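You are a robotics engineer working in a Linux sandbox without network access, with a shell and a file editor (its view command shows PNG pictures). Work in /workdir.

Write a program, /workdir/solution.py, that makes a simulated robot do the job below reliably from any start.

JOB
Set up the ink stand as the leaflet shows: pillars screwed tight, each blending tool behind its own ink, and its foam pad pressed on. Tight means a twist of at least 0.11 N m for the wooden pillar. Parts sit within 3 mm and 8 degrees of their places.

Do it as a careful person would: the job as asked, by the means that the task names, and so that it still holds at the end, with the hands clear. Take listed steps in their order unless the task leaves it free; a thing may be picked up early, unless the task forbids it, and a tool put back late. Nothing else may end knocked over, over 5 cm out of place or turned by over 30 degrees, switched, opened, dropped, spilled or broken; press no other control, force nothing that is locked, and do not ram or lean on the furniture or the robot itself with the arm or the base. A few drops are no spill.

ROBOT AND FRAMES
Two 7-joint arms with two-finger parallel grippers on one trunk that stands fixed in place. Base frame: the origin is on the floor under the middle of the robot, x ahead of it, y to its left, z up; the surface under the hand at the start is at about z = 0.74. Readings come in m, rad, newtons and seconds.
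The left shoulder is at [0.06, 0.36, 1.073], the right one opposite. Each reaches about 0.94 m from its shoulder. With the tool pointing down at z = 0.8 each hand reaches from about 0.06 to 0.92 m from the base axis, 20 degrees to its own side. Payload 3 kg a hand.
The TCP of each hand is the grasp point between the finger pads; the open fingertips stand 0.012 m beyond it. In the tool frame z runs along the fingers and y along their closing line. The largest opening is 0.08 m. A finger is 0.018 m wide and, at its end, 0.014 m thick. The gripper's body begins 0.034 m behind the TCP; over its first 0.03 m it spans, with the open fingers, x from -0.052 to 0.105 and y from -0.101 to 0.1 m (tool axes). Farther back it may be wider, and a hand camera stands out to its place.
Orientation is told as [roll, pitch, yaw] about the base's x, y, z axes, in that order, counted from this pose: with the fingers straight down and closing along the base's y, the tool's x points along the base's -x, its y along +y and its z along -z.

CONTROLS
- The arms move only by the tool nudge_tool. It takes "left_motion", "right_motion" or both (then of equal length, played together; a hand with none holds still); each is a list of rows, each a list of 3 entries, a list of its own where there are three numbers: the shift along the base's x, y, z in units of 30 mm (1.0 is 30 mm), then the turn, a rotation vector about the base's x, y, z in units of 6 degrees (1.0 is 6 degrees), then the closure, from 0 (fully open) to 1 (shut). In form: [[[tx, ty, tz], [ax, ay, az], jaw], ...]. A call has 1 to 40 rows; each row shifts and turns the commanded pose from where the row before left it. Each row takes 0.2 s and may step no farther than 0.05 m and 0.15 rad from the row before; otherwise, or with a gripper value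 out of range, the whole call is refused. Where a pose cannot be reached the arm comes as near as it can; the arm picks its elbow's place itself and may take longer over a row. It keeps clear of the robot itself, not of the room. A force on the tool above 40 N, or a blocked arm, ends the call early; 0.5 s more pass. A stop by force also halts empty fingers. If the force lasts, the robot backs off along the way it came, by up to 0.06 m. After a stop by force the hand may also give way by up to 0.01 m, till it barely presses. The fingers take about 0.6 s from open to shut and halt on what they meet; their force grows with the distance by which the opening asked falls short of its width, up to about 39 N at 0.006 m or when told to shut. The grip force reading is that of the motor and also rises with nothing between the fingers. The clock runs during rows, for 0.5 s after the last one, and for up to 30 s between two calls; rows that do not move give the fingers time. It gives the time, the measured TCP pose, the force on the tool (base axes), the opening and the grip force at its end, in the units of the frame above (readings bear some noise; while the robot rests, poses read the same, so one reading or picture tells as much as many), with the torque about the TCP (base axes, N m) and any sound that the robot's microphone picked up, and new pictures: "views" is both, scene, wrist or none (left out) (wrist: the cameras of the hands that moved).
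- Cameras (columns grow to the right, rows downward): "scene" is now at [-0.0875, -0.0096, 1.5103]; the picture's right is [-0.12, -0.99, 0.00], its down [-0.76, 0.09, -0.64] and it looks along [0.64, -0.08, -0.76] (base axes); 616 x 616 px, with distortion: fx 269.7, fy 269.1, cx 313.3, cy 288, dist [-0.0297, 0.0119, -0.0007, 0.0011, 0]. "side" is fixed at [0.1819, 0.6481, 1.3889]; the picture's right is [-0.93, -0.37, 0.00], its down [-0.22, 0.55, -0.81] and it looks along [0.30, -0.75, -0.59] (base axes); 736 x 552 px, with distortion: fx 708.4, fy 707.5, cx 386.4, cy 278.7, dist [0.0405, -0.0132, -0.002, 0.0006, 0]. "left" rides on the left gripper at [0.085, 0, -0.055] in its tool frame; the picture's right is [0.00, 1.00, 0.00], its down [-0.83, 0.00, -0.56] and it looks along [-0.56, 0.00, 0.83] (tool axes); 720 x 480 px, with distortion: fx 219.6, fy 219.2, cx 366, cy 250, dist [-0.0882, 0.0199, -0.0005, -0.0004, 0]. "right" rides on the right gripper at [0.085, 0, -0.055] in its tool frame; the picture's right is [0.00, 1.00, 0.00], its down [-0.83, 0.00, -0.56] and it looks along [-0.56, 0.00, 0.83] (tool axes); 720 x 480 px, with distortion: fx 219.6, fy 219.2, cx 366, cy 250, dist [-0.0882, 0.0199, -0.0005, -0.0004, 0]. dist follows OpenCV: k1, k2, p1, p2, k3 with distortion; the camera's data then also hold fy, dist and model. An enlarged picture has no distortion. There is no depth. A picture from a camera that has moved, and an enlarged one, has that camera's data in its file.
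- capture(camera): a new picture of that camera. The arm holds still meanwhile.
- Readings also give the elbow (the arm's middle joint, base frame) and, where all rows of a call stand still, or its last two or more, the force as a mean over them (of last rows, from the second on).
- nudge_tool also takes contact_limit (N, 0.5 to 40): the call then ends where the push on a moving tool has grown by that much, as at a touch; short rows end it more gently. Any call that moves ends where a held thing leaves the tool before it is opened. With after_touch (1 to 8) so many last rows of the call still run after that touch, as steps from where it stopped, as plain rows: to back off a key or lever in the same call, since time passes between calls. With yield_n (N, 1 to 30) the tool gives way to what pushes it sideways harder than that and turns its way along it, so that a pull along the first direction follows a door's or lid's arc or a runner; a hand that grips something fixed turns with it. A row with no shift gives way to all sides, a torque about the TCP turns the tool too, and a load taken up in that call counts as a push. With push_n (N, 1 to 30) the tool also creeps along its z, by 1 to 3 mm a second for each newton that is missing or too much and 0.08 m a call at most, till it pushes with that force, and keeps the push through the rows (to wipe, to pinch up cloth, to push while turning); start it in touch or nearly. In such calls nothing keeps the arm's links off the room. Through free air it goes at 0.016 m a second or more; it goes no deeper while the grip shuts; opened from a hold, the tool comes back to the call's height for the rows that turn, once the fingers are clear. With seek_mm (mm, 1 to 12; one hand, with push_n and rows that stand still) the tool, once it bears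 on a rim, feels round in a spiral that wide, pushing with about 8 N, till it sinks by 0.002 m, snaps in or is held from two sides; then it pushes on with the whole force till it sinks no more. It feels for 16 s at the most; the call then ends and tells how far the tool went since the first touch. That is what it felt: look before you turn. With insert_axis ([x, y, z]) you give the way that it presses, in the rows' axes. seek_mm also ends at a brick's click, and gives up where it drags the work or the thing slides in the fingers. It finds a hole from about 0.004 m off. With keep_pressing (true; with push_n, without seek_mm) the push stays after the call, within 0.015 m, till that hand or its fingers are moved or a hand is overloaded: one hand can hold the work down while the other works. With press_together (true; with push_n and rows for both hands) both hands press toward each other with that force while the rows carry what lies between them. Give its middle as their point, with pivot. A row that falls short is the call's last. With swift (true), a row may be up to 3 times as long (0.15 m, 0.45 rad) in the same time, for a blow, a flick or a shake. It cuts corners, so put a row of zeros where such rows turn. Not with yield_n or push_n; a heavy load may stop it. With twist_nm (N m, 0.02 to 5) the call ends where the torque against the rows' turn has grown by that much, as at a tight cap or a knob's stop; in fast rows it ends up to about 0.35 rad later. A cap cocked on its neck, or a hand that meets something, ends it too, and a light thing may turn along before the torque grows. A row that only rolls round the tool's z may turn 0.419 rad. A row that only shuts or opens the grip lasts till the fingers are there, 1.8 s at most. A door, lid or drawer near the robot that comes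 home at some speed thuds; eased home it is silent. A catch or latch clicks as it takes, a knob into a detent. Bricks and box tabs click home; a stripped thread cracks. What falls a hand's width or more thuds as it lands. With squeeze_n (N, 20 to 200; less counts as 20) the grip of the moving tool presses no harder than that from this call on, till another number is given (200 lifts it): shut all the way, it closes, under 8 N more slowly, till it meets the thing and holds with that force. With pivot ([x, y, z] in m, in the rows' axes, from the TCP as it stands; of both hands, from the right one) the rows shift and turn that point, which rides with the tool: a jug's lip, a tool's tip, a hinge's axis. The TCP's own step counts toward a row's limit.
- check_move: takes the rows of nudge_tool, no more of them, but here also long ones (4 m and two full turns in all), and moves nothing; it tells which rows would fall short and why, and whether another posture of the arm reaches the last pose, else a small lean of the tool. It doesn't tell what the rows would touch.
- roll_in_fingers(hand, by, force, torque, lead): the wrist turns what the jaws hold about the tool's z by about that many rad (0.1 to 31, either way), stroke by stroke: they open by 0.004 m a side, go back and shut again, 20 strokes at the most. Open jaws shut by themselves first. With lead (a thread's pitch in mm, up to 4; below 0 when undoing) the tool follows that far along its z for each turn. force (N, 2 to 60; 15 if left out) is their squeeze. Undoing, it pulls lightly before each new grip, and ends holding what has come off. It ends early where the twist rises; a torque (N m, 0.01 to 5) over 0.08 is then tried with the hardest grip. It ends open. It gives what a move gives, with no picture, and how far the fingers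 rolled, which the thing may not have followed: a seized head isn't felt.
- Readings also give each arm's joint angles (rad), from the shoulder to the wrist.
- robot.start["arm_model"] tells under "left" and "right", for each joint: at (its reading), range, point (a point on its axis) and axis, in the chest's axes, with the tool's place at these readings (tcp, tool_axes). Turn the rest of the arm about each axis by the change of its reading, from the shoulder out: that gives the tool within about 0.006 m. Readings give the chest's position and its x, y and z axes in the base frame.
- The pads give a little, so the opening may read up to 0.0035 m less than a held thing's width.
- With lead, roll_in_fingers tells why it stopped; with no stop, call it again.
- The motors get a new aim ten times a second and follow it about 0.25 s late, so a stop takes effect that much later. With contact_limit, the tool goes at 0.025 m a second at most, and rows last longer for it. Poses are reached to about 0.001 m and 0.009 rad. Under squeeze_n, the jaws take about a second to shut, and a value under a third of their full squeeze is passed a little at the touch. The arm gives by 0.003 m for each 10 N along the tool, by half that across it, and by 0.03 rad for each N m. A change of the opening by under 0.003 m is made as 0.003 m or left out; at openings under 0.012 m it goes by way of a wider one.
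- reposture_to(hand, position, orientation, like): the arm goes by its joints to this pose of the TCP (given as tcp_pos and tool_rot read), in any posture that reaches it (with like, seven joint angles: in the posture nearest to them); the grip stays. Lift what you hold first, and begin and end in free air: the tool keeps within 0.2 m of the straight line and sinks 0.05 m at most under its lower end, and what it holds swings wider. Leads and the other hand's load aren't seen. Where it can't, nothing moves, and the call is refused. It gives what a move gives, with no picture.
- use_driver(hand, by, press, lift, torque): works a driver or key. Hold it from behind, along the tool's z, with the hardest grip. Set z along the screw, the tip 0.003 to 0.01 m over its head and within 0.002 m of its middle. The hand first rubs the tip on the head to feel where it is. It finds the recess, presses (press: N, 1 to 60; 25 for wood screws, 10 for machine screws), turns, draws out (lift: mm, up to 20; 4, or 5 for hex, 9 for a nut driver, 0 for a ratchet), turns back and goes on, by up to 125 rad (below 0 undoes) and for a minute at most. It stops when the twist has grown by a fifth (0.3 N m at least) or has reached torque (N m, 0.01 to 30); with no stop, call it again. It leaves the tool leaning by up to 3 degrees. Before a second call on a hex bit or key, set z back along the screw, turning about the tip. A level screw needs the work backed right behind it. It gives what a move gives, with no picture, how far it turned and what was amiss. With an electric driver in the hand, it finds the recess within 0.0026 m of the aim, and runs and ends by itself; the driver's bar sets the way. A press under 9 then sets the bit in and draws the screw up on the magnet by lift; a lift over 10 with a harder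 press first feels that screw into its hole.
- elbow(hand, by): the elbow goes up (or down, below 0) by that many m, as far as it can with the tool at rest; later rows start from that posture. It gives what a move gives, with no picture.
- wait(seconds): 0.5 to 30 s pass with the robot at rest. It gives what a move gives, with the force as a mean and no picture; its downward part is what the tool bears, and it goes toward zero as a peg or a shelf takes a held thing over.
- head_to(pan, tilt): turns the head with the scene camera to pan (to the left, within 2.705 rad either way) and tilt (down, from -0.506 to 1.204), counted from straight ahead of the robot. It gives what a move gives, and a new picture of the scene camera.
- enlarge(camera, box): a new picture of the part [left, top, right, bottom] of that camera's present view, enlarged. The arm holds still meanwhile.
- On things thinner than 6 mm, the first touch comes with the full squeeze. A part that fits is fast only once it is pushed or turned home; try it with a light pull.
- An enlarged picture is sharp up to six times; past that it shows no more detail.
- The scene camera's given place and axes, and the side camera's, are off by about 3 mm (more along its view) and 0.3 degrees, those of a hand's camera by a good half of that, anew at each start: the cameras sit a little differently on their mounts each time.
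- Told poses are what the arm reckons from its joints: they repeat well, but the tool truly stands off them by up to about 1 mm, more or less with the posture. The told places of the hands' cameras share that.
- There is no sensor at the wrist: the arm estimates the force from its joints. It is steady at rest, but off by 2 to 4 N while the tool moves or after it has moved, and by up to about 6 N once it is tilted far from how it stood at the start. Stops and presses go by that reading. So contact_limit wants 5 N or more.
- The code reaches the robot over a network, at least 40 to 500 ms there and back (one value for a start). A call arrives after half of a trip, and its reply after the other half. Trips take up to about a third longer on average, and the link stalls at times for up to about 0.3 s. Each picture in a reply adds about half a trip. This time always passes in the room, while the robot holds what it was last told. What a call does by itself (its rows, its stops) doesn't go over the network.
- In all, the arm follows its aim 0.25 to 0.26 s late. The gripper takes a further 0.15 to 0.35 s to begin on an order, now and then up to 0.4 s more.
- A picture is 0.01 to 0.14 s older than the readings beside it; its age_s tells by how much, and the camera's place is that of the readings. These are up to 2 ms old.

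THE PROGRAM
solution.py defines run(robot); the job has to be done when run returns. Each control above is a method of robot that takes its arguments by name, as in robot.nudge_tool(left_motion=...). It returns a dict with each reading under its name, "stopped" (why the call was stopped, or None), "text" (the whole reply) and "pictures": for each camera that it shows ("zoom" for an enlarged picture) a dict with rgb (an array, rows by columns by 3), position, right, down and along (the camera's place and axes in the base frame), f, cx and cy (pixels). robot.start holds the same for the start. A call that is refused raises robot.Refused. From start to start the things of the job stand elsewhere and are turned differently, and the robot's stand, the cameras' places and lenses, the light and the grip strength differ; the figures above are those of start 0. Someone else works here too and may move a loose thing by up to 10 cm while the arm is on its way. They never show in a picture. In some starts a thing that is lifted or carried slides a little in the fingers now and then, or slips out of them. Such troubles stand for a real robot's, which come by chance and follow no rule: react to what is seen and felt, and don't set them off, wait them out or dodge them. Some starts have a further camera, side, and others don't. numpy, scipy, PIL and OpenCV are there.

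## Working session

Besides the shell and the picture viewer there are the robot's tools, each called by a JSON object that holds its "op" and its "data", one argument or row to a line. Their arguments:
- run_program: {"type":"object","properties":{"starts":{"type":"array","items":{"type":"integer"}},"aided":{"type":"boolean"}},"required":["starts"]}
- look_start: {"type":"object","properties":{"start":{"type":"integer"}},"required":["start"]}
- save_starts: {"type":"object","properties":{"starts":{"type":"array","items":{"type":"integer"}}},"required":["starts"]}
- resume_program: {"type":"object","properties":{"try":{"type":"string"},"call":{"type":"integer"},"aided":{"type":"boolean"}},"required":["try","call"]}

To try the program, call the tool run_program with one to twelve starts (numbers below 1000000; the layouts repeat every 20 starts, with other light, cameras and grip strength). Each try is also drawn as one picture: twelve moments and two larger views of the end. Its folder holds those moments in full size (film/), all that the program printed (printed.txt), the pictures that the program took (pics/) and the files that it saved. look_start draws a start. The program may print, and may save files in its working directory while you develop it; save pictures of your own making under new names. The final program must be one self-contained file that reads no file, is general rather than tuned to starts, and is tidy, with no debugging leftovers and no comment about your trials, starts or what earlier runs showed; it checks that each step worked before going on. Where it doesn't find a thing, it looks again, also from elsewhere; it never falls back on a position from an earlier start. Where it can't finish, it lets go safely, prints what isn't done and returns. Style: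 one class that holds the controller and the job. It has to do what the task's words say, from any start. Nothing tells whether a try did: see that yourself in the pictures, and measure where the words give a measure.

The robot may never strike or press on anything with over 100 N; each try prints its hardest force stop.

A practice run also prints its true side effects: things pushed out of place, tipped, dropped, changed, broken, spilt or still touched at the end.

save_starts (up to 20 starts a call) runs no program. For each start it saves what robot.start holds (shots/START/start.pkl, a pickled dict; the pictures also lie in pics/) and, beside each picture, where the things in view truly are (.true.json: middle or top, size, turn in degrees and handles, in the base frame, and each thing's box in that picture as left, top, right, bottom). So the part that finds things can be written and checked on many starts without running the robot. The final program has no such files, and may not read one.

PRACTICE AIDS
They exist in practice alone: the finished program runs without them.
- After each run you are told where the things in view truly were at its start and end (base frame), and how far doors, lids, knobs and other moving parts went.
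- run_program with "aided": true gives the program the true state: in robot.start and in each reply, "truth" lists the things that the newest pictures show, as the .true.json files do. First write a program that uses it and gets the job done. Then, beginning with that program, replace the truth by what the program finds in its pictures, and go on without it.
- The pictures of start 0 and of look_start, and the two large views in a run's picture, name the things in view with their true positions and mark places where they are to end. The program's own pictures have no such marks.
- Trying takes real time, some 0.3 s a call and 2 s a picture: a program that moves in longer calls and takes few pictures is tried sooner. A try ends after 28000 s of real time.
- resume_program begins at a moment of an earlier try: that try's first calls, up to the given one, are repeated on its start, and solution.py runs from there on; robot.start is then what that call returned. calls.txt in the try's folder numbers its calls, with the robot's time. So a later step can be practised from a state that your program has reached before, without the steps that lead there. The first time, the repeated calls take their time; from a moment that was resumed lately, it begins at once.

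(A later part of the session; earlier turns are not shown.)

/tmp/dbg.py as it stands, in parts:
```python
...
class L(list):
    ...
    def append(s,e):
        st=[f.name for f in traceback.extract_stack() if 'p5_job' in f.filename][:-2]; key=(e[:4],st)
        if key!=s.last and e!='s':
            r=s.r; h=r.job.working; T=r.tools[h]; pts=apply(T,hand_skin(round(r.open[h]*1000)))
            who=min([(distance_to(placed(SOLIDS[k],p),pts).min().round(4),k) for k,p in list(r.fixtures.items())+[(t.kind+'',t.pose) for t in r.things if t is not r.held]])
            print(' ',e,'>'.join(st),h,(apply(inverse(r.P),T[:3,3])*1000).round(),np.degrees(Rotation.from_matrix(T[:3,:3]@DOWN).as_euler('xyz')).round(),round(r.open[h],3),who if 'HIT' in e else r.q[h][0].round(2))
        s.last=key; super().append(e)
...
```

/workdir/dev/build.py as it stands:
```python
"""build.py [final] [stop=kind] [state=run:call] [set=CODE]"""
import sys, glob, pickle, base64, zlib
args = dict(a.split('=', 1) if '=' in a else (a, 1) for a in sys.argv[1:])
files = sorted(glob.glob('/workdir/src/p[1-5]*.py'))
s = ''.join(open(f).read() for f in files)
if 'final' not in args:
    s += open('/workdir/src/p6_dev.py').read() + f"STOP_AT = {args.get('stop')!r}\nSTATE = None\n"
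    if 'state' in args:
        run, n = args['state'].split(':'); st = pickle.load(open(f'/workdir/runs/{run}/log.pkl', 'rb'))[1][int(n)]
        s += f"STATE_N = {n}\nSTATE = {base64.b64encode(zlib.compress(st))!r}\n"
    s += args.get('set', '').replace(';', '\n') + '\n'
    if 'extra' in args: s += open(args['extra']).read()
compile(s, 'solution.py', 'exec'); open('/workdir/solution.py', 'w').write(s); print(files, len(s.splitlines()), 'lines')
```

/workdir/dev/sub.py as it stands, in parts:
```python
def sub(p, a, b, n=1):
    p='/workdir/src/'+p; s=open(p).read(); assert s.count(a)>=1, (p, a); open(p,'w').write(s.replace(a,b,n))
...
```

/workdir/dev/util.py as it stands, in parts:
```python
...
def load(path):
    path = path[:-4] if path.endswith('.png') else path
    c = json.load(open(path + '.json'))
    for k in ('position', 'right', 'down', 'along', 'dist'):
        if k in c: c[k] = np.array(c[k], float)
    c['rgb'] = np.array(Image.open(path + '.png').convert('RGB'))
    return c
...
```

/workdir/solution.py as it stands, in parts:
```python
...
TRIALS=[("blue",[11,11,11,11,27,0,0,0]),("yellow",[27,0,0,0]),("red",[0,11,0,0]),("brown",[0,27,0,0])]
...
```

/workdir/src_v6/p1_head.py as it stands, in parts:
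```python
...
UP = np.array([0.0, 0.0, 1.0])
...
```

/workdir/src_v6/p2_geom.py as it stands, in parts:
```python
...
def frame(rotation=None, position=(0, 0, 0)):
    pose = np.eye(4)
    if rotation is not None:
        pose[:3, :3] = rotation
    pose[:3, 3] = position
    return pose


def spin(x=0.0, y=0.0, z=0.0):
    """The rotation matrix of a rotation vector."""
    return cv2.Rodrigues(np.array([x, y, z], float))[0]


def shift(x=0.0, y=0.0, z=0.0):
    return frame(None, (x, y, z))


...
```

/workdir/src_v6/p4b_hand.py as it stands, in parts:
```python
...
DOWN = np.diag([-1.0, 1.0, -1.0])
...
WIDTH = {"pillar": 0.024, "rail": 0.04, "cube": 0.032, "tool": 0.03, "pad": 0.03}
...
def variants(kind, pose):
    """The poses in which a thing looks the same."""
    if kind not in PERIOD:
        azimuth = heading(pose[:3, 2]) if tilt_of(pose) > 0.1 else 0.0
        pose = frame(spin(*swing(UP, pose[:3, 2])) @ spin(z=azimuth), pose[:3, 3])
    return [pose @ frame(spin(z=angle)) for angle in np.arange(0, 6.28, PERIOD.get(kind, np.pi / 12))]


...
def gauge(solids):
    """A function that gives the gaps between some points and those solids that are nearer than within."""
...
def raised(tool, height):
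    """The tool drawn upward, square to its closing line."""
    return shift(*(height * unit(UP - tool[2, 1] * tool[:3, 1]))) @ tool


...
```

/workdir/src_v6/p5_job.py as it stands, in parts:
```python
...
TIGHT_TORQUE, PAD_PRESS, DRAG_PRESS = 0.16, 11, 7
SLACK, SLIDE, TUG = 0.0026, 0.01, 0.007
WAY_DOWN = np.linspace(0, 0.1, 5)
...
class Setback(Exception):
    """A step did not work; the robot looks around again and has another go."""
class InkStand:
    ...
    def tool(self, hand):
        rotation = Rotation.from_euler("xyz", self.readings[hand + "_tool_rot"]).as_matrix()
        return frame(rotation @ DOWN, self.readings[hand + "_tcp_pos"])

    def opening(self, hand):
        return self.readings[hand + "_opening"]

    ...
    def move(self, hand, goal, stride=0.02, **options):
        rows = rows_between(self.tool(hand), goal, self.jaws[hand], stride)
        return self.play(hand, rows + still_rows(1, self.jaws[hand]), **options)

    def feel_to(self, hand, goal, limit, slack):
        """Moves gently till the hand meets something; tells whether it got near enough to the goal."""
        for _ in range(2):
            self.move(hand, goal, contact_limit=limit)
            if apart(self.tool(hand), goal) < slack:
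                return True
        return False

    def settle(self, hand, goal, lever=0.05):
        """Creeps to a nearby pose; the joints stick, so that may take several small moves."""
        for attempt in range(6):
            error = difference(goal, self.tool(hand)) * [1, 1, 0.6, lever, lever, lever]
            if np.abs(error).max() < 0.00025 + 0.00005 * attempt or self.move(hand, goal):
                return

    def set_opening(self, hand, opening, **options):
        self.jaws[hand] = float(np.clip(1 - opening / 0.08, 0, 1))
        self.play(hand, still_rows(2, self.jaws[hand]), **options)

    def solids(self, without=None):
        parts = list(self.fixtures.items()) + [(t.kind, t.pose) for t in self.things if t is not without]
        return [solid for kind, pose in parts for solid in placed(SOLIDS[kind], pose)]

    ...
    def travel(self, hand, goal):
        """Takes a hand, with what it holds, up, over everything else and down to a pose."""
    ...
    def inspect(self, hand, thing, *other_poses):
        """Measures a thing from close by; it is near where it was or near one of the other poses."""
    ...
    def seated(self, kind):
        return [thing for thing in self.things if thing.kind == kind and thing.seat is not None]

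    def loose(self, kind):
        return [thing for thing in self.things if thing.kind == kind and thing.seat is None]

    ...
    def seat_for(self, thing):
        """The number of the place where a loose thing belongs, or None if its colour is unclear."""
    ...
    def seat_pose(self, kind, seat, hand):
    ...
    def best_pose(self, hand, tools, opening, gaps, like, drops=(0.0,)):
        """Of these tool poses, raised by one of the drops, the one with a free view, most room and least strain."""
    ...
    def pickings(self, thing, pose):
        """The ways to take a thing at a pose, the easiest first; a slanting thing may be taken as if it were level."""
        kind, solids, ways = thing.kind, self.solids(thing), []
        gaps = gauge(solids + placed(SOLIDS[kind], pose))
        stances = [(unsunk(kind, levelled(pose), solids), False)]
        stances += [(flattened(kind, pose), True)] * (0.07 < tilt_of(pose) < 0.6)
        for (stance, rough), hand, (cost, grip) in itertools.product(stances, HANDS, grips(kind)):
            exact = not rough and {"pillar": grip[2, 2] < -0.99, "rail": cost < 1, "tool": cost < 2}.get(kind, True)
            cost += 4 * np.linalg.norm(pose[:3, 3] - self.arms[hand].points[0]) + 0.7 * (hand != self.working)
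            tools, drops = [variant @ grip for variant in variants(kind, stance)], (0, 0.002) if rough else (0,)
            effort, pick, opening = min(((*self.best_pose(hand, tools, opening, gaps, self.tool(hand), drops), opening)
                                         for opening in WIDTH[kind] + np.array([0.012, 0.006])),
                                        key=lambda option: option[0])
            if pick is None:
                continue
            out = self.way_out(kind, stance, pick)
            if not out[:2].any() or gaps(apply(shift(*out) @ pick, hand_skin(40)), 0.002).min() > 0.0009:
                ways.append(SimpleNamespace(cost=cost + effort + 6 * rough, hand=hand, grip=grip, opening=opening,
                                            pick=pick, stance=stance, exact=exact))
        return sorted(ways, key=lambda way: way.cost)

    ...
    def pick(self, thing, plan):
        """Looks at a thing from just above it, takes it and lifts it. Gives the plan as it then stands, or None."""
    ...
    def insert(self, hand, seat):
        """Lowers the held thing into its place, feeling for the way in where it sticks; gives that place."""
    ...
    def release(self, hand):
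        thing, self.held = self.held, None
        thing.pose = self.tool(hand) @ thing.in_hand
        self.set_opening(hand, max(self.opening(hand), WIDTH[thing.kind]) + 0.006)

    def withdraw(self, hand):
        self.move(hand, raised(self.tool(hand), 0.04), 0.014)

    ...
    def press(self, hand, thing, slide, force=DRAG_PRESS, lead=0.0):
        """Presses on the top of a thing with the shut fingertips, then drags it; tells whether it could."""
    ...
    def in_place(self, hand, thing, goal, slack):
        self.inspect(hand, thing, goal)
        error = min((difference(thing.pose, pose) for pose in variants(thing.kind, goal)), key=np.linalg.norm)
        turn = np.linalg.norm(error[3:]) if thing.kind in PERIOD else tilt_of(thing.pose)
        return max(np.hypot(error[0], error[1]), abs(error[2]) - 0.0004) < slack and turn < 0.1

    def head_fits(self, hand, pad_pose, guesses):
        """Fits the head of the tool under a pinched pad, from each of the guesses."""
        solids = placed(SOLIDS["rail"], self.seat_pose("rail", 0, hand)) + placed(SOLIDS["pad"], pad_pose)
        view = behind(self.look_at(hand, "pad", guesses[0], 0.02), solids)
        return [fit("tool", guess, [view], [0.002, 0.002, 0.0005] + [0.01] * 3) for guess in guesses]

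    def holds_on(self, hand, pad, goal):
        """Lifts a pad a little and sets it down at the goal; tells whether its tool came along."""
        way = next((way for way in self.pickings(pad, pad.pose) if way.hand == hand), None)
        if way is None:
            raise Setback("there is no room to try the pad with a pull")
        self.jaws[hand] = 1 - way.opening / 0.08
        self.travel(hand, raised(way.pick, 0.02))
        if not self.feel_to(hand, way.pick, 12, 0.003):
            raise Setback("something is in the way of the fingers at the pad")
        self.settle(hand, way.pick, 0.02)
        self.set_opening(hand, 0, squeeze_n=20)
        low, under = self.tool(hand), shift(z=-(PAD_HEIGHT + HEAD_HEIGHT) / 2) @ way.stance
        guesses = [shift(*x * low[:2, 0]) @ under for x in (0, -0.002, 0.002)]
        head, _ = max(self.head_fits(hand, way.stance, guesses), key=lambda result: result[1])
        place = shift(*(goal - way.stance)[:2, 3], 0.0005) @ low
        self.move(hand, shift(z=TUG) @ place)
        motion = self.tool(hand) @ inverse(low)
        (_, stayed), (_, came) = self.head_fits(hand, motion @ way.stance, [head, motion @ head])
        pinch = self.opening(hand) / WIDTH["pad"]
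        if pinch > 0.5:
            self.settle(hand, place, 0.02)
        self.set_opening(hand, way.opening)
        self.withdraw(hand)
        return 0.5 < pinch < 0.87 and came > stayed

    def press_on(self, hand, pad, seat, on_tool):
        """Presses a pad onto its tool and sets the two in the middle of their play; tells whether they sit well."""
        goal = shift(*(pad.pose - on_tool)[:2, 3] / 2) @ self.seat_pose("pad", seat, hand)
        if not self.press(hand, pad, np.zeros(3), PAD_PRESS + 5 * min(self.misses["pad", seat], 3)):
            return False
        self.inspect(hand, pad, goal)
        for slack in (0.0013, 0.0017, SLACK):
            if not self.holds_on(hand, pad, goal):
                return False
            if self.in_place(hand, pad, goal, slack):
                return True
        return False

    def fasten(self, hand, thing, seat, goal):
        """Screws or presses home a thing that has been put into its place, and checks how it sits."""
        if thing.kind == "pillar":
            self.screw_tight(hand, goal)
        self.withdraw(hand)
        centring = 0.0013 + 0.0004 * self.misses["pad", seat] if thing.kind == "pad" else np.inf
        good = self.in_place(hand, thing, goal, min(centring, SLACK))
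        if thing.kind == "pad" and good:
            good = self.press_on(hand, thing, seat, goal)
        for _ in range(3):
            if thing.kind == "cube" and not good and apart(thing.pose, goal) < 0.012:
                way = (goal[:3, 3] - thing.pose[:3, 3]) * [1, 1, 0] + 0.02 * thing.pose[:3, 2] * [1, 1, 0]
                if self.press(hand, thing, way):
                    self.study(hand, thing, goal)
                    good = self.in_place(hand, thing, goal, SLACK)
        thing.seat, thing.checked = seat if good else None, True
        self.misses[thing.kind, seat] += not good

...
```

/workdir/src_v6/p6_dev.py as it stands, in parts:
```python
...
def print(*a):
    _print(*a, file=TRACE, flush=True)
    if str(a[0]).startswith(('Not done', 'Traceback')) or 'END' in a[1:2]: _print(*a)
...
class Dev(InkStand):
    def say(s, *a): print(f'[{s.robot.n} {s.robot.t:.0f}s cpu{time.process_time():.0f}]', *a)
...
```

```bash
cd /workdir
grep -h "head \|LOOSE\|holds\|pushed\|settled\|SOUND" runs/048_start52/trace.txt | sed 's/ [0-9]*s cpu[0-9]*//; s/, / /g' | cut -c1-130 | sed -n '2,36p'; python - <<'EOF'
import pickle
log=pickle.load(open('/workdir/runs/048_start52/log.pkl','rb'))[0]
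print(log[max(log)]['truth']['blue foam pad'])
EOF
ls runs/048_start52; grep -c SOUND runs/04*/trace.txt | tr '\n' ' '
```

```text
  [913] pushed [0.5548 -0.0374 0.8803] [-1.4 0.5 10.7] [-1.95 0.8 10.13]
  [914] pushed [0.5547 -0.0373 0.8804] [-0.4 -0.7 6.9] [-0.33 -0.73 7.03]
[919] settled 0 [-0.1 -0.1 0.1 2.1 -2.1 -1.6]
[921] head [0.97 0.97 0.96] [[0.2 -0.0 -0.0] [-1.2 1.3 -0.1]] [0.555 -0.037 0.824] 0.0203
[923] head [0.54 0.95] [[0.8 -0.7 0.0] [-0.0 0.0 0.0]] [0.555 -0.037 0.831] 0.0203
[924] settled 1 [0.0 -0.2 0.1 0.0 0.0 0.0]
[926] holds
  [931] pushed [0.5552 -0.0382 0.8804] [-0.1 0.2 9.3] [-1.86 1.67 10.23]
  [932] pushed [0.555 -0.0381 0.8804] [0.6 -0.4 7.0] [0.54 -0.32 7.1]
[937] settled 0 [0.0 -0.1 -0.1 -0.7 6.4 -1.6]
[939] head [0.96 0.96 0.96] [[0.4 -0.1 0.0] [-1.0 1.2 -0.1]] [0.556 -0.038 0.824] 0.0229
[941] head [0.96 0.57] [[-0.1 0.2 -0.1] [-0.1 0.0 0.0]] [0.556 -0.038 0.824] 0.0203
[942] settled 1 [0.2 -0.0 0.1 0.0 -0.0 0.0]
[944] Note LOOSE
  [949] pushed [0.5563 -0.038 0.8802] [-0.6 2.8 11.5] [-1.4 2.89 10.24]
  [950] pushed [0.5561 -0.0378 0.8803] [0.8 0.4 7.0] [0.79 0.22 6.95]
[956] settled 1 [0.0 -0.3 -0.4 3.5 3.5 0.4]
[958] head [0.96 0.96 0.96] [[-0.3 -0.0 -0.0] [-1.6 1.3 -0.1]] [0.556 -0.038 0.824] 0.021
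[960] head [0.55 0.96] [[0.9 -0.3 0.0] [0.0 0.1 0.0]] [0.556 -0.037 0.831] 0.0203
[963] settled 3 [0.3 -0.2 -0.2 0.7 0.7 -0.0]
[965] holds
  [970] pushed [0.5554 -0.0379 0.8804] [-1.5 2.5 11.2] [-1.9 2.69 10.45]
  [971] pushed [0.5549 -0.0375 0.8804] [1.1 -0.3 6.9] [1.08 -0.06 6.93]
[976] settled 0 [-0.2 0.0 0.0 2.8 2.8 -0.6]
[978] head [0.94 0.94 0.94] [[0.1 0.3 0.0] [-1.2 1.6 -0.1]] [0.556 -0.037 0.824] 0.0229
[980] head [0.96 0.56] [[-0.2 0.1 -0.1] [0.1 0.0 0.1]] [0.556 -0.037 0.824] 0.0203
[985] settled 5 [0.2 0.5 0.2 -0.0 0.0 -0.0]
[987] Note LOOSE
  [992] pushed [0.5564 -0.0383 0.8801] [-3.8 5.0 26.7] [-3.65 5.06 22.91]
  [993] pushed [0.5555 -0.0375 0.8803] [2.0 -0.4 7.2] [2.41 -0.71 7.54]
[998] settled 0 [-0.1 0.0 -0.1 6.4 6.4 0.4]
[1000] head [0.95 0.95 0.95] [[-0.0 0.2 0.0] [-1.4 1.4 -0.1]] [0.555 -0.038 0.824] 0.0203
[1002] head [0.53 0.96] [[0.9 -0.6 0.0] [-0.0 0.1 0.0]] [0.555 -0.037 0.831] 0.0203
[1006] settled 4 [-0.1 -0.4 -0.5 0.0 -0.0 -2.0]
[1008] holds
{'name': 'blue foam pad', 'centre': [0.556, -0.037, 0.863], 'size': [0.03, 0.03, 0.011], 'yaw': -136.0, 'tilt': 0, 'foot_top_z': [0.857, 0.868]}
calls.txt
film
film.png
log.pkl
pics
printed.txt
solution.py
trace.txt
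runs/040_start75/trace.txt:0 runs/040_start76/trace.txt:0 runs/040_start78/trace.txt:0 runs/040_start86/trace.txt:0 runs/040_start89/trace.txt:1 runs/041_start75/trace.txt:0 runs/042_start75/trace.txt:0 runs/043_start75/trace.txt:0 runs/045_start41/trace.txt:4 runs/045_start43/trace.txt:2 runs/045_start47/trace.txt:3 runs/045_start49/trace.txt:4 runs/046_start41/trace.txt:4 runs/046_start43/trace.txt:3 runs/046_start47/trace.txt:4 runs/046_start49/trace.txt:3 runs/047_start44/trace.txt:4 runs/047_start46/trace.txt:2 runs/047_start52/trace.txt:2 runs/047_start55/trace.txt:2 runs/048_start52/trace.txt:0 
```

```bash
cd /workdir && cat dev/x_att2.py | head -40; grep -h "END" runs/041*/trace.txt runs/042*/trace.txt runs/041*/printed.txt runs/042*/printed.txt 2>/dev/null | sort -u | cut -c1-400 | head -14
```

```text
def tug(s, hand, pad, off=0.0, opening=0):
    way = next(w for w in s.pickings(pad, pad.pose) if w.hand == hand); pick = way.pick @ shift(y=off)
    s.jaws[hand] = 1 - way.opening / 0.08; s.travel(hand, raised(pick, 0.02)); s.move(hand, pick); s.move(hand, pick)
    s.set_opening(hand, opening, squeeze_n=20); f0 = s.readings[hand + '_contact_force']
    s.move(hand, shift(z=TUG) @ pick); s.robot.capture(camera=hand); T = s.robot.truth; n = s.order[pad.seat]
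    res = T[n + ' blending tool']['centre'][2] > .827
    s.say('tug', n, T[n + ' blending tool']['centre'], T[n + ' blending tool']['tilt'], T[n + ' foam pad']['centre'], f0, s.readings[hand + '_contact_force'], showt(pick))
    s.move(hand, shift(z=0.0005) @ pick); s.set_opening(hand, way.opening); s.withdraw(hand); s.inspect(hand, pad)
    return 'HOLDS' if res else 'LOOSE'
def soft_press(s, hand, pad, force, slide=None, off=(0, 0, 0)):
    top = np.r_[pad.pose[:2, 3], body_of('pad', pad.pose)[:, 2].max() + 0.001] + off
    pose = s.touch_pose(hand, pad, top, np.zeros(3))
    s.set_opening(hand, 0, squeeze_n=200); s.travel(hand, shift(z=0.008) @ pose); s.move(hand, shift(z=.002) @ pose)
    s.play(hand, still_rows(10, 1.0), push_n=force)
    if slide is not None: s.play(hand, rows_between(np.eye(4), shift(*slide), 1.0, 0.002) + still_rows(3, 1.0), push_n=force)
    s.withdraw(hand); s.set_opening(hand, .042); s.inspect(hand, pad)
def exp(s):
    P = {s.order[t.seat]: t for t in s.seated('pad')}; h = 'left'
    soft_press(s, h, P['brown'], 8); s.say('END brown after 8 N', tug(s, h, P['brown']))
    for name, force, slide in (('brown', 27, None), ('brown', 19, (.004, 0, 0)), ('brown', 27, (-.005, 0, 0)), ('blue', 19, None), ('blue', 27, (0, .004, 0))):
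        soft_press(s, h, P[name], force, slide); s.say('END', name, force, slide, tug(s, h, P[name]))
    for off in (0, .002, -.003): s.say('END green off', off, tug(s, h, P['green'], off))
Dev.run = exp
[751 1433s cpu2] END brown after 8 N LOOSE
[763 1448s cpu4] END attached at 3
[770 1458s cpu4] END brown 27 None HOLDS
[783 1475s cpu6] END after drag 7 (0.004, 0, 0) True
[788 1484s cpu6] END brown 19 (0.004, 0, 0) LOOSE
[803 1502s cpu9] END after drag 7 (0, 0.006, 0) False
[806 1508s cpu8] END brown 27 (-0.005, 0, 0) HOLDS
[825 1533s cpu10] END blue 19 None HOLDS
[843 1558s cpu12] END blue 27 (0, 0.004, 0) HOLDS
[855 1572s cpu13] END green off 0 HOLDS
[865 1584s cpu15] END green off 0.002 LOOSE
[875 1596s cpu16] END ['pad']
[875 1596s cpu16] END green off -0.003 LOOSE
[876 1596s cpu16] END true errors {'rail': [1.0], 'cube': [1.9, 1.8, 1.9, 1.9, 1.1], 'tool': [1.2, 1.0, 1.9, 1.9, 2.5], 'pad': [3.3, 1.0, 1.2, 1.9, 300.8]}
```

```bash
cd /workdir && cat > dev/x_att5.py <<'EOF'
def light(s, hand, pad, goal, opening=.026):
    way = next(w for w in s.pickings(pad, pad.pose) if w.hand == hand); name = s.order[s.seat_for(pad)]
    s.jaws[hand] = 1 - way.opening / 0.08; s.travel(hand, raised(way.pick, 0.02)); s.feel_to(hand, way.pick, 12, .003); s.settle(hand, way.pick, .02)
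    f0 = np.array(s.readings[hand + '_contact_force']); s.set_opening(hand, opening, squeeze_n=20); df = s.readings[hand + '_contact_force'] - f0; g = s.readings[hand + '_finger_force']
    place = shift(*(goal - way.stance)[:2, 3], 0.0015) @ s.tool(hand); s.move(hand, shift(z=.006) @ place); s.robot.capture(camera=hand); T = s.robot.truth
    up = T[name + ' foam pad']['centre'][2] > .866; res = T[name + ' blending tool']['centre'][2] > .827
    s.say('light', name, up, res, 'df', df.round(1), 'grip', g, s.opening(hand))
    s.settle(hand, place, .02); s.set_opening(hand, way.opening); s.withdraw(hand); s.inspect(hand, pad, goal)
    return ('+' if res else '-') if up else '?'
def work(s):
    for colour, steps in TRIALS:
        seat = s.order.index(colour); pad = next(t for t in s.loose('pad') if s.seat_for(t) == seat)
        plan = s.pick(pad, s.plan(pad)); hand = plan.hand; goal = s.insert(hand, seat); s.release(hand)
        pad.pose = min(variants('pad', goal), key=lambda pose: np.linalg.norm(pose - pad.pose)); s.withdraw(hand); s.in_place(hand, pad, goal, SLACK); out = []
        for step in steps.split():
            if step == 'L': out.append(light(s, hand, pad, goal))
            elif step == 'H': out.append('H' + '-+'[int(s.holds_on(hand, pad, goal))]); s.inspect(hand, pad, goal)
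            else: s.press(hand, pad, np.zeros(3), int(step)); s.inspect(hand, pad, goal); out.append('P' + step)
        pad.seat = seat; s.say('END', colour, *out)
Dev.work = work
def report(d): pass
EOF
python dev/build.py state=047_start52:888 extra=dev/x_att5.py set='TRIALS=[(c,"L L 11 L L 11 L 11 L H L H L 11 L 20 L") for c in ("blue","yellow","red","brown")]'
```

```text
['/workdir/src/p1_head.py', '/workdir/src/p2_geom.py', '/workdir/src/p3_vision.py', '/workdir/src/p4_find.py', '/workdir/src/p4b_hand.py', '/workdir/src/p5_job.py'] 1922 lines
```

{"op": "resume_program", "data": {
  "try": "047_start52",
  "call": 888,
  "aided": true
}}

```text
start 52: the program ran to its end; ended at 2947 s after 922 calls; force stops 0; side effects: none; picture: runs/049_start52/film.png
truly, at the start (base frame, m): five hole rail middle [0.655, -0.08, 0.764], turned -90.0 degrees; brown ink cube middle [0.399, -0.116, 0.76], turned 155.0 degrees; brown blending tool middle [0.59, 0.175, 0.793], turned -90.0 degrees; brown foam pad middle [0.492, 0.188, 0.755], turned -15.0 degrees; blue ink cube middle [0.632, -0.335, 0.76], turned 137.0 degrees; blue blending tool middle [0.65, 0.15, 0.793], turned -90.0 degrees; blue foam pad middle [0.435, 0.22, 0.755], turned -90.0 degrees; green ink cube middle [0.713, -0.325, 0.755], turned 72.0 degrees; green blending tool middle [0.65, 0.2, 0.793], turned -90.0 degrees; green foam pad middle [0.505, 0.25, 0.755], turned -90.0 degrees; red ink cube middle [0.548, -0.392, 0.76], turned 75.0 degrees; red blending tool middle [0.59, 0.225, 0.793], turned -90.0 degrees; red foam pad middle [0.435, 0.16, 0.755], turned -90.0 degrees; yellow ink cube middle [0.386, -0.306, 0.756], turned 0.0 degrees; yellow blending tool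 middle [0.65, 0.25, 0.793], turned -90.0 degrees; yellow foam pad middle [0.505, 0.13, 0.755], turned -90.0 degrees
truly, at the end (base frame, m): five hole rail middle [0.555, -0.081, 0.838], turned -90.0 degrees; brown ink cube middle [0.493, 0.008, 0.771], turned 0.0 degrees; brown blending tool middle [0.555, 0.007, 0.824], turned -91.0 degrees; brown foam pad middle [0.556, 0.007, 0.863], turned -46.0 degrees; blue ink cube middle [0.493, -0.036, 0.771], turned 90.0 degrees; blue blending tool middle [0.555, -0.037, 0.824], turned -81.0 degrees; blue foam pad middle [0.555, -0.037, 0.863], turned -126.0 degrees; green ink cube middle [0.493, -0.08, 0.771], turned 90.0 degrees; green blending tool middle [0.555, -0.081, 0.824], turned -90.0 degrees; green foam pad middle [0.565, 0.089, 0.76], turned -100.0 degrees; red ink cube middle [0.494, -0.125, 0.771], turned -90.0 degrees; red blending tool middle [0.554, -0.126, 0.824], turned -89.0 degrees; red foam pad middle [0.555, -0.125, 0.863], turned -89.0 degrees; yellow ink cube middle [0.494, -0.168, 0.771], turned -180.0 degrees; yellow blending tool middle [0.554, -0.17, 0.824], turned -93.0 degrees; yellow foam pad middle [0.556, -0.17, 0.863], turned -138.0 degrees
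[1113 2017s cpu27] END blue - + P11 - - P11 + P11 ? H+ + H+ + P11 + P20 +
[1345 2323s cpu55] END yellow + + P11 + - P11 + P11 + H+ + H+ + P11 + P20 +
[1580 2639s cpu88] END red + + P11 + + P11 + P11 + H+ + H+ + P11 + P20 +
[1805 2938s cpu116] END brown - - P11 + + P11 + P11 + H- - H+ + P11 + P20 +
Not done: 1 of 5 pads are not in place.
[1810 2947s cpu116] END ['pad']
```

```bash
cd /workdir
python - <<'EOF'
import re,pickle,numpy as np
L=open('/workdir/runs/049_start52/trace.txt').read().splitlines()
log=pickle.load(open('/workdir/runs/049_start52/log.pkl','rb'))[0]
last=''
for i,l in enumerate(L):
    if 'inspect pad' in l: last=re.search(r'(\[\d+\.\d, .*?\]).*err (\[.*?\])',l).groups()
    if ' light ' in l:
        n=int(l[1:].split()[0]); k=max(x for x in log if x<n); c=l.split('light ')[1].split()[0]; T=log[k]['truth']
        print(n,re.sub(r'\s+',' ',l.split('light ')[1].replace('True','T').replace('False','F'))[:58], (1000*np.array(T[c+' blending tool']['centre'][:2])).round(), (1000*np.array(T[c+' foam pad']['centre'][:2])).round(), last[0].replace(' ','')[:12]) if c in ('blue','yellow') or i>len(L)-70 else 0
EOF
```

```text
918 blue T F df [0.4 0.1 0.3] grip 5.4 0.0242 [555. -37.] [555. -37.] [554.4,-36.4
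931 blue T T df [ 0.2 -0.1 0.1] grip 5.9 0.0242 [555. -37.] [555. -37.] [554.4,-37.0
952 blue T F df [-0.2 0.2 0.2] grip 2.9 0.0266 [555. -37.] [555. -37.] [554.4,-36.8
967 blue T F df [0.1 0. 0.5] grip 2.9 0.0265 [555. -37.] [555. -37.] [555.0,-36.3
988 blue T T df [-0.3 -0.7 0.1] grip 2.7 0.0266 [556. -37.] [556. -37.] [555.7,-36.7
1010 blue F F df [0.1 0. 0.3] grip 5.5 0.0262 [556. -37.] [556. -37.] [555.4,-36.8
1037 blue T T df [-0.2 0.1 0.4] grip 3.5 0.0263 [555. -37.] [555. -37.] [554.5,-37.0
1066 blue T T df [0. 0. 0.1] grip 3.4 0.0263 [556. -38.] [556. -38.] [555.5,-37.6
1084 blue T T df [-0.2 0. -0.2] grip 4.2 0.0254 [555. -38.] [555. -38.] [554.7,-37.4
1109 blue T T df [ 0. -0.1 0. ] grip 3.0 0.0264 [554. -37.] [554. -37.] [554.1,-36.7
1143 yellow T T df [0.2 0. 0. ] grip 4.4 0.0254 [ 555. -169.] [ 555. -169.] [554.5,-169.
1157 yellow T T df [ 0. -0.1 -0.1] grip 19.0 0.0266 [ 555. -169.] [ 555. -169.] [555.4,-169.
1181 yellow T T df [ 0.4 -0.1 -0.1] grip 3.4 0.0266 [ 555. -169.] [ 555. -170.] [555.3,-169.
1198 yellow T F df [ 0.3 -0.1 -0.1] grip 3.2 0.0265 [ 554. -170.] [ 554. -170.] [553.8,-169.
1221 yellow T T df [-0.5 0. 2.2] grip 3.1 0.0265 [ 554. -170.] [ 555. -170.] [555.4,-169.
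1241 yellow T T df [-0.1 0. 0. ] grip 1.9 0.0268 [ 554. -168.] [ 555. -168.] [555.1,-168.
1264 yellow T T df [ 0.1 -0.1 0.2] grip 3.3 0.0266 [ 554. -169.] [ 555. -169.] [554.5,-169.
1296 yellow T T df [-0.1 -0.2 -0.2] grip 18.6 0.0266 [ 555. -169.] [ 556. -169.] [555.7,-169.
1315 yellow T T df [-0.1 0.2 0.3] grip 2.6 0.0265 [ 555. -170.] [ 556. -170.] [555.9,-169.
1337 yellow T T df [ 0.2 -0.2 -0.1] grip 3.1 0.0266 [ 554. -170.] [ 555. -170.] [554.6,-169.
1620 brown T F df [ 0. -0.1 0.1] grip 17.6 0.0266 [556.   7.] [555.   7.] [555.1,7.6,8
1640 brown T T df [-0.4 -0.2 0.2] grip 3.5 0.0266 [556.   8.] [556.   8.] [556.1,8.0,8
1652 brown T T df [-0.1 -0.1 0. ] grip 3.5 0.0265 [556.   7.] [556.   7.] [556.0,7.3,8
1676 brown T T df [ 0. -0.3 0.6] grip 2.8 0.0266 [555.   7.] [555.   7.] [555.3,7.3,8
1701 brown T T df [0.3 0.1 0.4] grip 3.1 0.0266 [556.   7.] [556.   7.] [556.1,7.5,8
1730 brown T F df [ 0.2 -0.1 -0.1] grip 2.6 0.0268 [555.   7.] [556.   7.] [555.8,7.5,8
1758 brown T T df [0.1 0.3 0.1] grip 2.2 0.0263 [554.   7.] [555.   7.] [554.5,7.2,8
1778 brown T T df [-0.2 0.4 0.4] grip 2.8 0.0266 [555.   7.] [556.   7.] [555.9,7.2,8
1800 brown T T df [-0.3 0.1 0.4] grip 4.6 0.0253 [555.   7.] [556.   7.] [555.9,7.5,8
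```

```bash
cd /workdir && python - <<'EOF'
s=open('dev/x_att5.py').read()
s=s.replace("def work(s):",'''def nudge(s, hand, pad, goal):
    name = s.order[s.seat_for(pad)]; p = pad.pose[:3, 3]; g = .0062; x = np.array([1., 0, 0])
    tools = [frame(spin(z=a) @ DOWN, p + .009 * UP) for a in (np.pi / 2, -np.pi / 2)]
    _, pose = s.best_pose(hand, tools, .042, gauge(s.solids(pad)), s.tool(hand))
    s.jaws[hand] = 1 - .042 / .08; s.travel(hand, raised(pose, .02)); s.move(hand, pose); f0 = np.array(s.readings[hand + '_contact_force'])
    s.move(hand, shift(g + .0035) @ pose, .004); s.robot.capture(camera=hand); T = s.robot.truth; a, b = T[name + ' foam pad'], T[name + ' blending tool']
    d = round(1000 * (a['centre'][0] - p[0]), 1); rel = round(1000 * (a['centre'][0] - b['centre'][0])); df = s.readings[hand + '_contact_force'] - f0
    s.say('nudge', name, 'moved', d, 'rel', rel, 'tilts', a['tilt'], b['tilt'], df.round(1), s.opening(hand))
    s.move(hand, shift(goal[0, 3] - p[0] - g) @ pose, .004); s.move(hand, pose); s.withdraw(hand); s.inspect(hand, pad, goal)
    return f"n{b['tilt']}/{rel}"
def work(s):''').replace("            elif step == 'H'","            elif step == 'N': out.append(nudge(s, hand, pad, goal))\n            elif step == 'H'")
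open('dev/x_att5.py','w').write(s)
EOF
python dev/build.py state=047_start52:888 extra=dev/x_att5.py set='TRIALS=[(c,"N N 11 N N H N H N H N 11 N H N 11 N") for c in ("blue","yellow","red","brown")]'
```

```text
['/workdir/src/p1_head.py', '/workdir/src/p2_geom.py', '/workdir/src/p3_vision.py', '/workdir/src/p4_find.py', '/workdir/src/p4b_hand.py', '/workdir/src/p5_job.py'] 1933 lines
```

{"op": "resume_program", "data": {
  "try": "047_start52",
  "call": 888,
  "aided": true
}}

```text
start 52: the program ran to its end; ended at 2664 s after 735 calls; force stops 0; side effects: none; picture: runs/050_start52/film.png
truly, at the start (base frame, m): five hole rail middle [0.655, -0.08, 0.764], turned -90.0 degrees; brown ink cube middle [0.399, -0.116, 0.76], turned 155.0 degrees; brown blending tool middle [0.59, 0.175, 0.793], turned -90.0 degrees; brown foam pad middle [0.492, 0.188, 0.755], turned -15.0 degrees; blue ink cube middle [0.632, -0.335, 0.76], turned 137.0 degrees; blue blending tool middle [0.65, 0.15, 0.793], turned -90.0 degrees; blue foam pad middle [0.435, 0.22, 0.755], turned -90.0 degrees; green ink cube middle [0.713, -0.325, 0.755], turned 72.0 degrees; green blending tool middle [0.65, 0.2, 0.793], turned -90.0 degrees; green foam pad middle [0.505, 0.25, 0.755], turned -90.0 degrees; red ink cube middle [0.548, -0.392, 0.76], turned 75.0 degrees; red blending tool middle [0.59, 0.225, 0.793], turned -90.0 degrees; red foam pad middle [0.435, 0.16, 0.755], turned -90.0 degrees; yellow ink cube middle [0.386, -0.306, 0.756], turned 0.0 degrees; yellow blending tool middle [0.65, 0.25, 0.793], turned -90.0 degrees; yellow foam pad middle [0.505, 0.13, 0.755], turned -90.0 degrees
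truly, at the end (base frame, m): five hole rail middle [0.556, -0.081, 0.838], turned -90.0 degrees; brown ink cube middle [0.494, 0.008, 0.771], turned 0.0 degrees; brown blending tool middle [0.557, 0.007, 0.824], turned -92.0 degrees; brown foam pad middle [0.557, 0.008, 0.863], turned -46.0 degrees; blue ink cube middle [0.493, -0.036, 0.771], turned 90.0 degrees; blue blending tool middle [0.556, -0.038, 0.824], turned -91.0 degrees; blue foam pad middle [0.556, -0.038, 0.863], turned -136.0 degrees; green ink cube middle [0.493, -0.08, 0.771], turned 90.0 degrees; green blending tool middle [0.557, -0.081, 0.824], turned -90.0 degrees; green foam pad middle [0.565, 0.089, 0.76], turned -99.0 degrees; red ink cube middle [0.494, -0.125, 0.771], turned -90.0 degrees; red blending tool middle [0.557, -0.125, 0.824], turned -99.0 degrees; red foam pad middle [0.558, -0.126, 0.863], turned -100.0 degrees; yellow ink cube middle [0.494, -0.168, 0.771], turned -179.0 degrees; yellow blending tool middle [0.556, -0.17, 0.824], turned -91.0 degrees; yellow foam pad middle [0.556, -0.169, 0.863], turned -136.0 degrees
[1079 1962s cpu19] END blue n0/4 n0/4 P11 n7/5 n5/3 H+ n5/3 H+ n7/5 H+ n5/3 P11 n5/3 H+ n4/3 P11 n6/4
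[1254 2190s cpu38] END yellow n0/4 n0/2 P11 n7/5 n5/4 H+ n1/1 H+ n5/3 H+ n3/3 P11 n5/4 H+ n4/3 P11 n4/3
[1443 2430s cpu56] END red n0/3 n0/2 P11 n9/6 n6/4 H+ n4/3 H+ n6/4 H+ n4/3 P11 n8/6 H+ n4/3 P11 n6/4
[1618 2655s cpu73] END brown n0/2 n0/4 P11 n6/4 n6/4 H+ n5/3 H+ n6/4 H+ n7/5 P11 n7/5 H+ n7/5 P11 n7/4
Not done: 1 of 5 pads are not in place.
[1623 2664s cpu73] END ['pad']
```

```bash
cd /workdir
python - <<'EOF'
import re,numpy as np
L=open('/workdir/runs/050_start52/trace.txt').read().splitlines()
for i,l in enumerate(L):
    if ' nudge ' in l and 'moved' in l:
        nx=next(x for x in L[i:] if 'inspect pad' in x); m=re.search(r'\[(\d+\.\d), (-?\d+\.\d)',nx); pv=next(x for x in L[i::-1] if 'inspect pad' in x); m0=re.search(r'\[(\d+\.\d), (-?\d+\.\d)',pv)
        print(re.sub(r'\s+',' ',l.split(' nudge ')[1])[:70].replace('moved ','').replace('tilts','t'), m0.group(1), m.group(1)) if 'blue' in l or 'yel' in l or 'red' in l else 0
EOF
```

```text
blue 4.1 rel 4 t 0 0 [-0.4 -0.3 0.3] 0.0422 554.9 555.1
blue 3.9 rel 4 t 0 0 [ 0.4 -0.2 0.2] 0.0422 555.1 554.9
blue 4.3 rel 5 t 7 7 [-2.4 -0.7 0.6] 0.0422 554.7 555.2
blue 2.8 rel 3 t 5 5 [-2.3 0. 1.6] 0.0422 555.2 554.7
blue 3.2 rel 3 t 5 5 [-0.9 -0.3 1.4] 0.0418 554.8 555.6
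blue 3.7 rel 5 t 7 7 [-2.3 -0.4 2.2] 0.0427 556.3 555.7
blue 3.5 rel 3 t 5 5 [-1.9 -0.2 0. ] 0.0418 555.5 554.8
blue 4.1 rel 3 t 5 5 [-2.6 0.2 0.9] 0.0422 554.9 555.3
blue 3.9 rel 3 t 4 4 [-2.6 0.1 1.5] 0.0419 555.1 555.1
blue 3.4 rel 4 t 6 6 [-2.4 0.6 1. ] 0.0424 555.6 555.1
yellow 4.1 rel 4 t 0 0 [-0.2 0.1 0.1] 0.0422 555.9 554.9
yellow 3.1 rel 2 t 0 0 [-0.9 1. -0.8] 0.0422 554.9 555.8
yellow 3.5 rel 5 t 7 7 [-2.2 0.2 0.2] 0.0418 556.5 555.8
yellow 4.2 rel 4 t 5 5 [-2.4 -0.2 1. ] 0.0418 555.8 556.1
yellow 3.0 rel 1 t 1 1 [-1.1 -0.9 -0.9] 0.0425 555.0 556.4
yellow 2.9 rel 3 t 5 5 [-0.8 0.6 -0.8] 0.0418 556.1 555.7
yellow 3.9 rel 3 t 3 3 [-1.2 1. -0.2] 0.0418 555.1 555.1
yellow 4.6 rel 4 t 5 5 [-0.6 -0.1 -0.5] 0.0418 555.4 555.7
yellow 3.1 rel 3 t 4 4 [-1.5 -0.4 0.5] 0.0418 555.9 555.6
yellow 3.0 rel 3 t 4 4 [-0.8 1. 0.3] 0.0418 556.0 556.0
red 4.0 rel 3 t 0 0 [-0.1 0.2 -0.5] 0.0422 556.0 555.9
red 3.1 rel 2 t 0 0 [-0.1 1. -0.3] 0.0422 555.9 557.1
red 3.3 rel 6 t 9 9 [-1.6 0.7 0. ] 0.0421 557.7 556.7
red 3.3 rel 4 t 6 6 [-2.4 0.4 1.1] 0.0421 556.7 557.0
red 3.5 rel 3 t 4 4 [-1.6 -0.9 -0.3] 0.0418 555.5 556.2
red 3.3 rel 4 t 6 6 [-4. 0.7 2. ] 0.0418 556.7 557.4
red 2.3 rel 3 t 4 4 [-2.7 0.5 1.1] 0.0425 556.7 557.5
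red 3.5 rel 6 t 8 8 [-3.3 -0.5 0.7] 0.0418 557.5 557.0
red 2.7 rel 3 t 4 4 [-2.6 0. 0.4] 0.0418 556.3 556.6
red 3.2 rel 4 t 6 6 [-1.7 -0.4 0.1] 0.0422 556.8 557.5
```

```bash
cd /workdir && cat dev/sub.py && PYTHONPATH=dev python - <<'EOF'
from sub import *
s=open('/workdir/src/p5_job.py').read()
a=s.index('    def head_fits('); b=s.index('    def fasten(')
new='''    def holds_on(self, hand, pad, goal):
        """Nudges a pad aside with one open finger, and back; tells whether it tipped its tool instead of sliding."""
        start, plate, opening = pad.pose, self.plates[hand], WIDTH["pad"] + 0.012
        tools = [frame(plate[:3, :3] @ spin(z=yaw) @ DOWN, start[:3, 3] + 0.009 * UP) for yaw in (-1.57, 1.57)]
        _, around = self.best_pose(hand, tools, opening, gauge(self.solids(pad)), self.tool(hand))
        if around is None:
            raise Setback("there is no room to try whether the pad holds")
        self.travel(hand, raised(around, 0.02))
        if not self.feel_to(hand, around, 12, 0.003):
            raise Setback("something is in the way of the fingers at the pad")
        way, gap, places = plate[:3, 0], (self.opening(hand) - WIDTH["pad"]) / 2, []
        for reach in (gap + NUDGE, 0.001):
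            self.move(hand, shift(*reach * way) @ around, 0.004, contact_limit=8)
            self.inspect(hand, pad, shift(*NUDGE * way) @ start)
            places.append(pad.pose[:3, 3] @ way)
        tips_back = places[0] - places[1] > NUDGE / 4
        back = ((goal if tips_back else start) - start)[:3, 3] @ way - gap
        self.move(hand, shift(*back * way) @ around, 0.004, contact_limit=8)
        self.move(hand, around)
        self.withdraw(hand)
        return tips_back

    def press_on(self, hand, pad, seat, on_tool):
        """Presses a pad onto its tool and sets the two in the middle of their play; tells whether they sit well."""
        goal, force = shift(*(pad.pose - on_tool)[:2, 3] / 2) @ self.seat_pose("pad", seat, hand), PAD_PRESS
        for slack in (0.0015, 0.002, SLACK, SLACK):
            if not self.press(hand, pad, (goal - pad.pose)[:3, 3] * [1, 1, 0], force):
                break
            self.inspect(hand, pad, goal)
            holds = self.holds_on(hand, pad, goal)
            if self.in_place(hand, pad, goal, slack) and holds:
                return True
            force += 5 * (not holds)
        return False

'''
open('/workdir/src/p5_job.py','w').write(s[:a]+new+s[b:])
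sub('p5_job.py','SLACK, SLIDE, TUG = 0.0026, 0.01, 0.007','SLACK, SLIDE, NUDGE = 0.0026, 0.01, 0.004')
sub('p5_job.py','''            exact = not rough and {"pillar": grip[2, 2] < -0.99, "rail": cost < 1, "tool": cost < 2}.get(kind, True)
''','''            exact = not rough and {"pillar": grip[2, 2] < -0.99, "rail": cost < 1, "cube": True, "tool": cost < 2,
                                   "pad": grip[2, 2] < -0.8}[kind]
''')
s=open('/workdir/src/p6_dev.py').read()
a=s.index('    def head_fits('); b=s.index('    def holds_on(')
open('/workdir/src/p6_dev.py','w').write(s[:a]+s[b:])
EOF
cat > dev/x_att6.py <<'EOF'
exec(open('/dev/null').read())
_press_on = Dev.press_on
def press_on(s, hand, pad, seat, on_tool):
    s.say('END before the press:', s.holds_on(hand, pad, on_tool), s.in_place(hand, pad, on_tool, SLACK))
    return _press_on(s, hand, pad, seat, on_tool)
Dev.press_on = press_on
_advance = Dev.advance
def advance(s, kind):
    if len(s.seated('pad')) == 4: raise KeyError('stop')
    _advance(s, kind)
Dev.advance = advance
EOF
sed -i 1d dev/x_att6.py; python dev/build.py state=047_start52:888 extra=dev/x_att6.py
```

```text
def sub(p, a, b, n=1):
    p='/workdir/src/'+p; s=open(p).read(); assert s.count(a)>=1, (p, a); open(p,'w').write(s.replace(a,b,n))
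def between(p, a, b, new):
    p='/workdir/src/'+p; s=open(p).read(); i=s.index(a); j=s.index(b,i+1); open(p,'w').write(s[:i]+new+s[j:])
['/workdir/src/p1_head.py', '/workdir/src/p2_geom.py', '/workdir/src/p3_vision.py', '/workdir/src/p4_find.py', '/workdir/src/p4b_hand.py', '/workdir/src/p5_job.py'] 1899 lines
```

{"op": "resume_program", "data": {
  "try": "047_start52",
  "call": 888,
  "aided": true
}}

```text
start 52: the program ran to its end; ended at 2076 s after 245 calls; force stops 0; side effects: none; picture: runs/051_start52/film.png
truly, at the start (base frame, m): five hole rail middle [0.655, -0.08, 0.764], turned -90.0 degrees; brown ink cube middle [0.399, -0.116, 0.76], turned 155.0 degrees; brown blending tool middle [0.59, 0.175, 0.793], turned -90.0 degrees; brown foam pad middle [0.492, 0.188, 0.755], turned -15.0 degrees; blue ink cube middle [0.632, -0.335, 0.76], turned 137.0 degrees; blue blending tool middle [0.65, 0.15, 0.793], turned -90.0 degrees; blue foam pad middle [0.435, 0.22, 0.755], turned -90.0 degrees; green ink cube middle [0.713, -0.325, 0.755], turned 72.0 degrees; green blending tool middle [0.65, 0.2, 0.793], turned -90.0 degrees; green foam pad middle [0.505, 0.25, 0.755], turned -90.0 degrees; red ink cube middle [0.548, -0.392, 0.76], turned 75.0 degrees; red blending tool middle [0.59, 0.225, 0.793], turned -90.0 degrees; red foam pad middle [0.435, 0.16, 0.755], turned -90.0 degrees; yellow ink cube middle [0.386, -0.306, 0.756], turned 0.0 degrees; yellow blending tool middle [0.65, 0.25, 0.793], turned -90.0 degrees; yellow foam pad middle [0.505, 0.13, 0.755], turned -90.0 degrees
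truly, at the end (base frame, m): five hole rail middle [0.556, -0.081, 0.838], turned -90.0 degrees; brown ink cube middle [0.493, 0.008, 0.771], turned 0.0 degrees; brown blending tool middle [0.556, 0.007, 0.824], turned -91.0 degrees; brown foam pad middle [0.555, 0.008, 0.863], turned -46.0 degrees; blue ink cube middle [0.493, -0.036, 0.771], turned 90.0 degrees; blue blending tool middle [0.555, -0.037, 0.824], turned -93.0 degrees; blue foam pad middle [0.555, -0.036, 0.863], turned -138.0 degrees; green ink cube middle [0.493, -0.08, 0.771], turned 90.0 degrees; green blending tool middle [0.556, -0.081, 0.824], turned -90.0 degrees; green foam pad middle [0.565, 0.089, 0.76], turned -100.0 degrees; red ink cube middle [0.494, -0.125, 0.771], turned -90.0 degrees; red blending tool middle [0.555, -0.124, 0.824], turned -89.0 degrees; red foam pad middle [0.555, -0.125, 0.863], turned -89.0 degrees; yellow ink cube middle [0.494, -0.168, 0.771], turned -180.0 degrees; yellow blending tool middle [0.555, -0.168, 0.824], turned -91.0 degrees; yellow foam pad middle [0.555, -0.168, 0.863], turned -136.0 degrees
[1132 2075s cpu49] END ['pad']
[1133 2075s cpu49] END true errors {'rail': [1.6], 'cube': [0.1, 0.1, 0.1, 1.5, 1.1], 'tool': [1.5, 1.1, 1.5, 0.2, 0.2], 'pad': [0.2, 0.2, 298.0, 1.1, 0.2]}
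```

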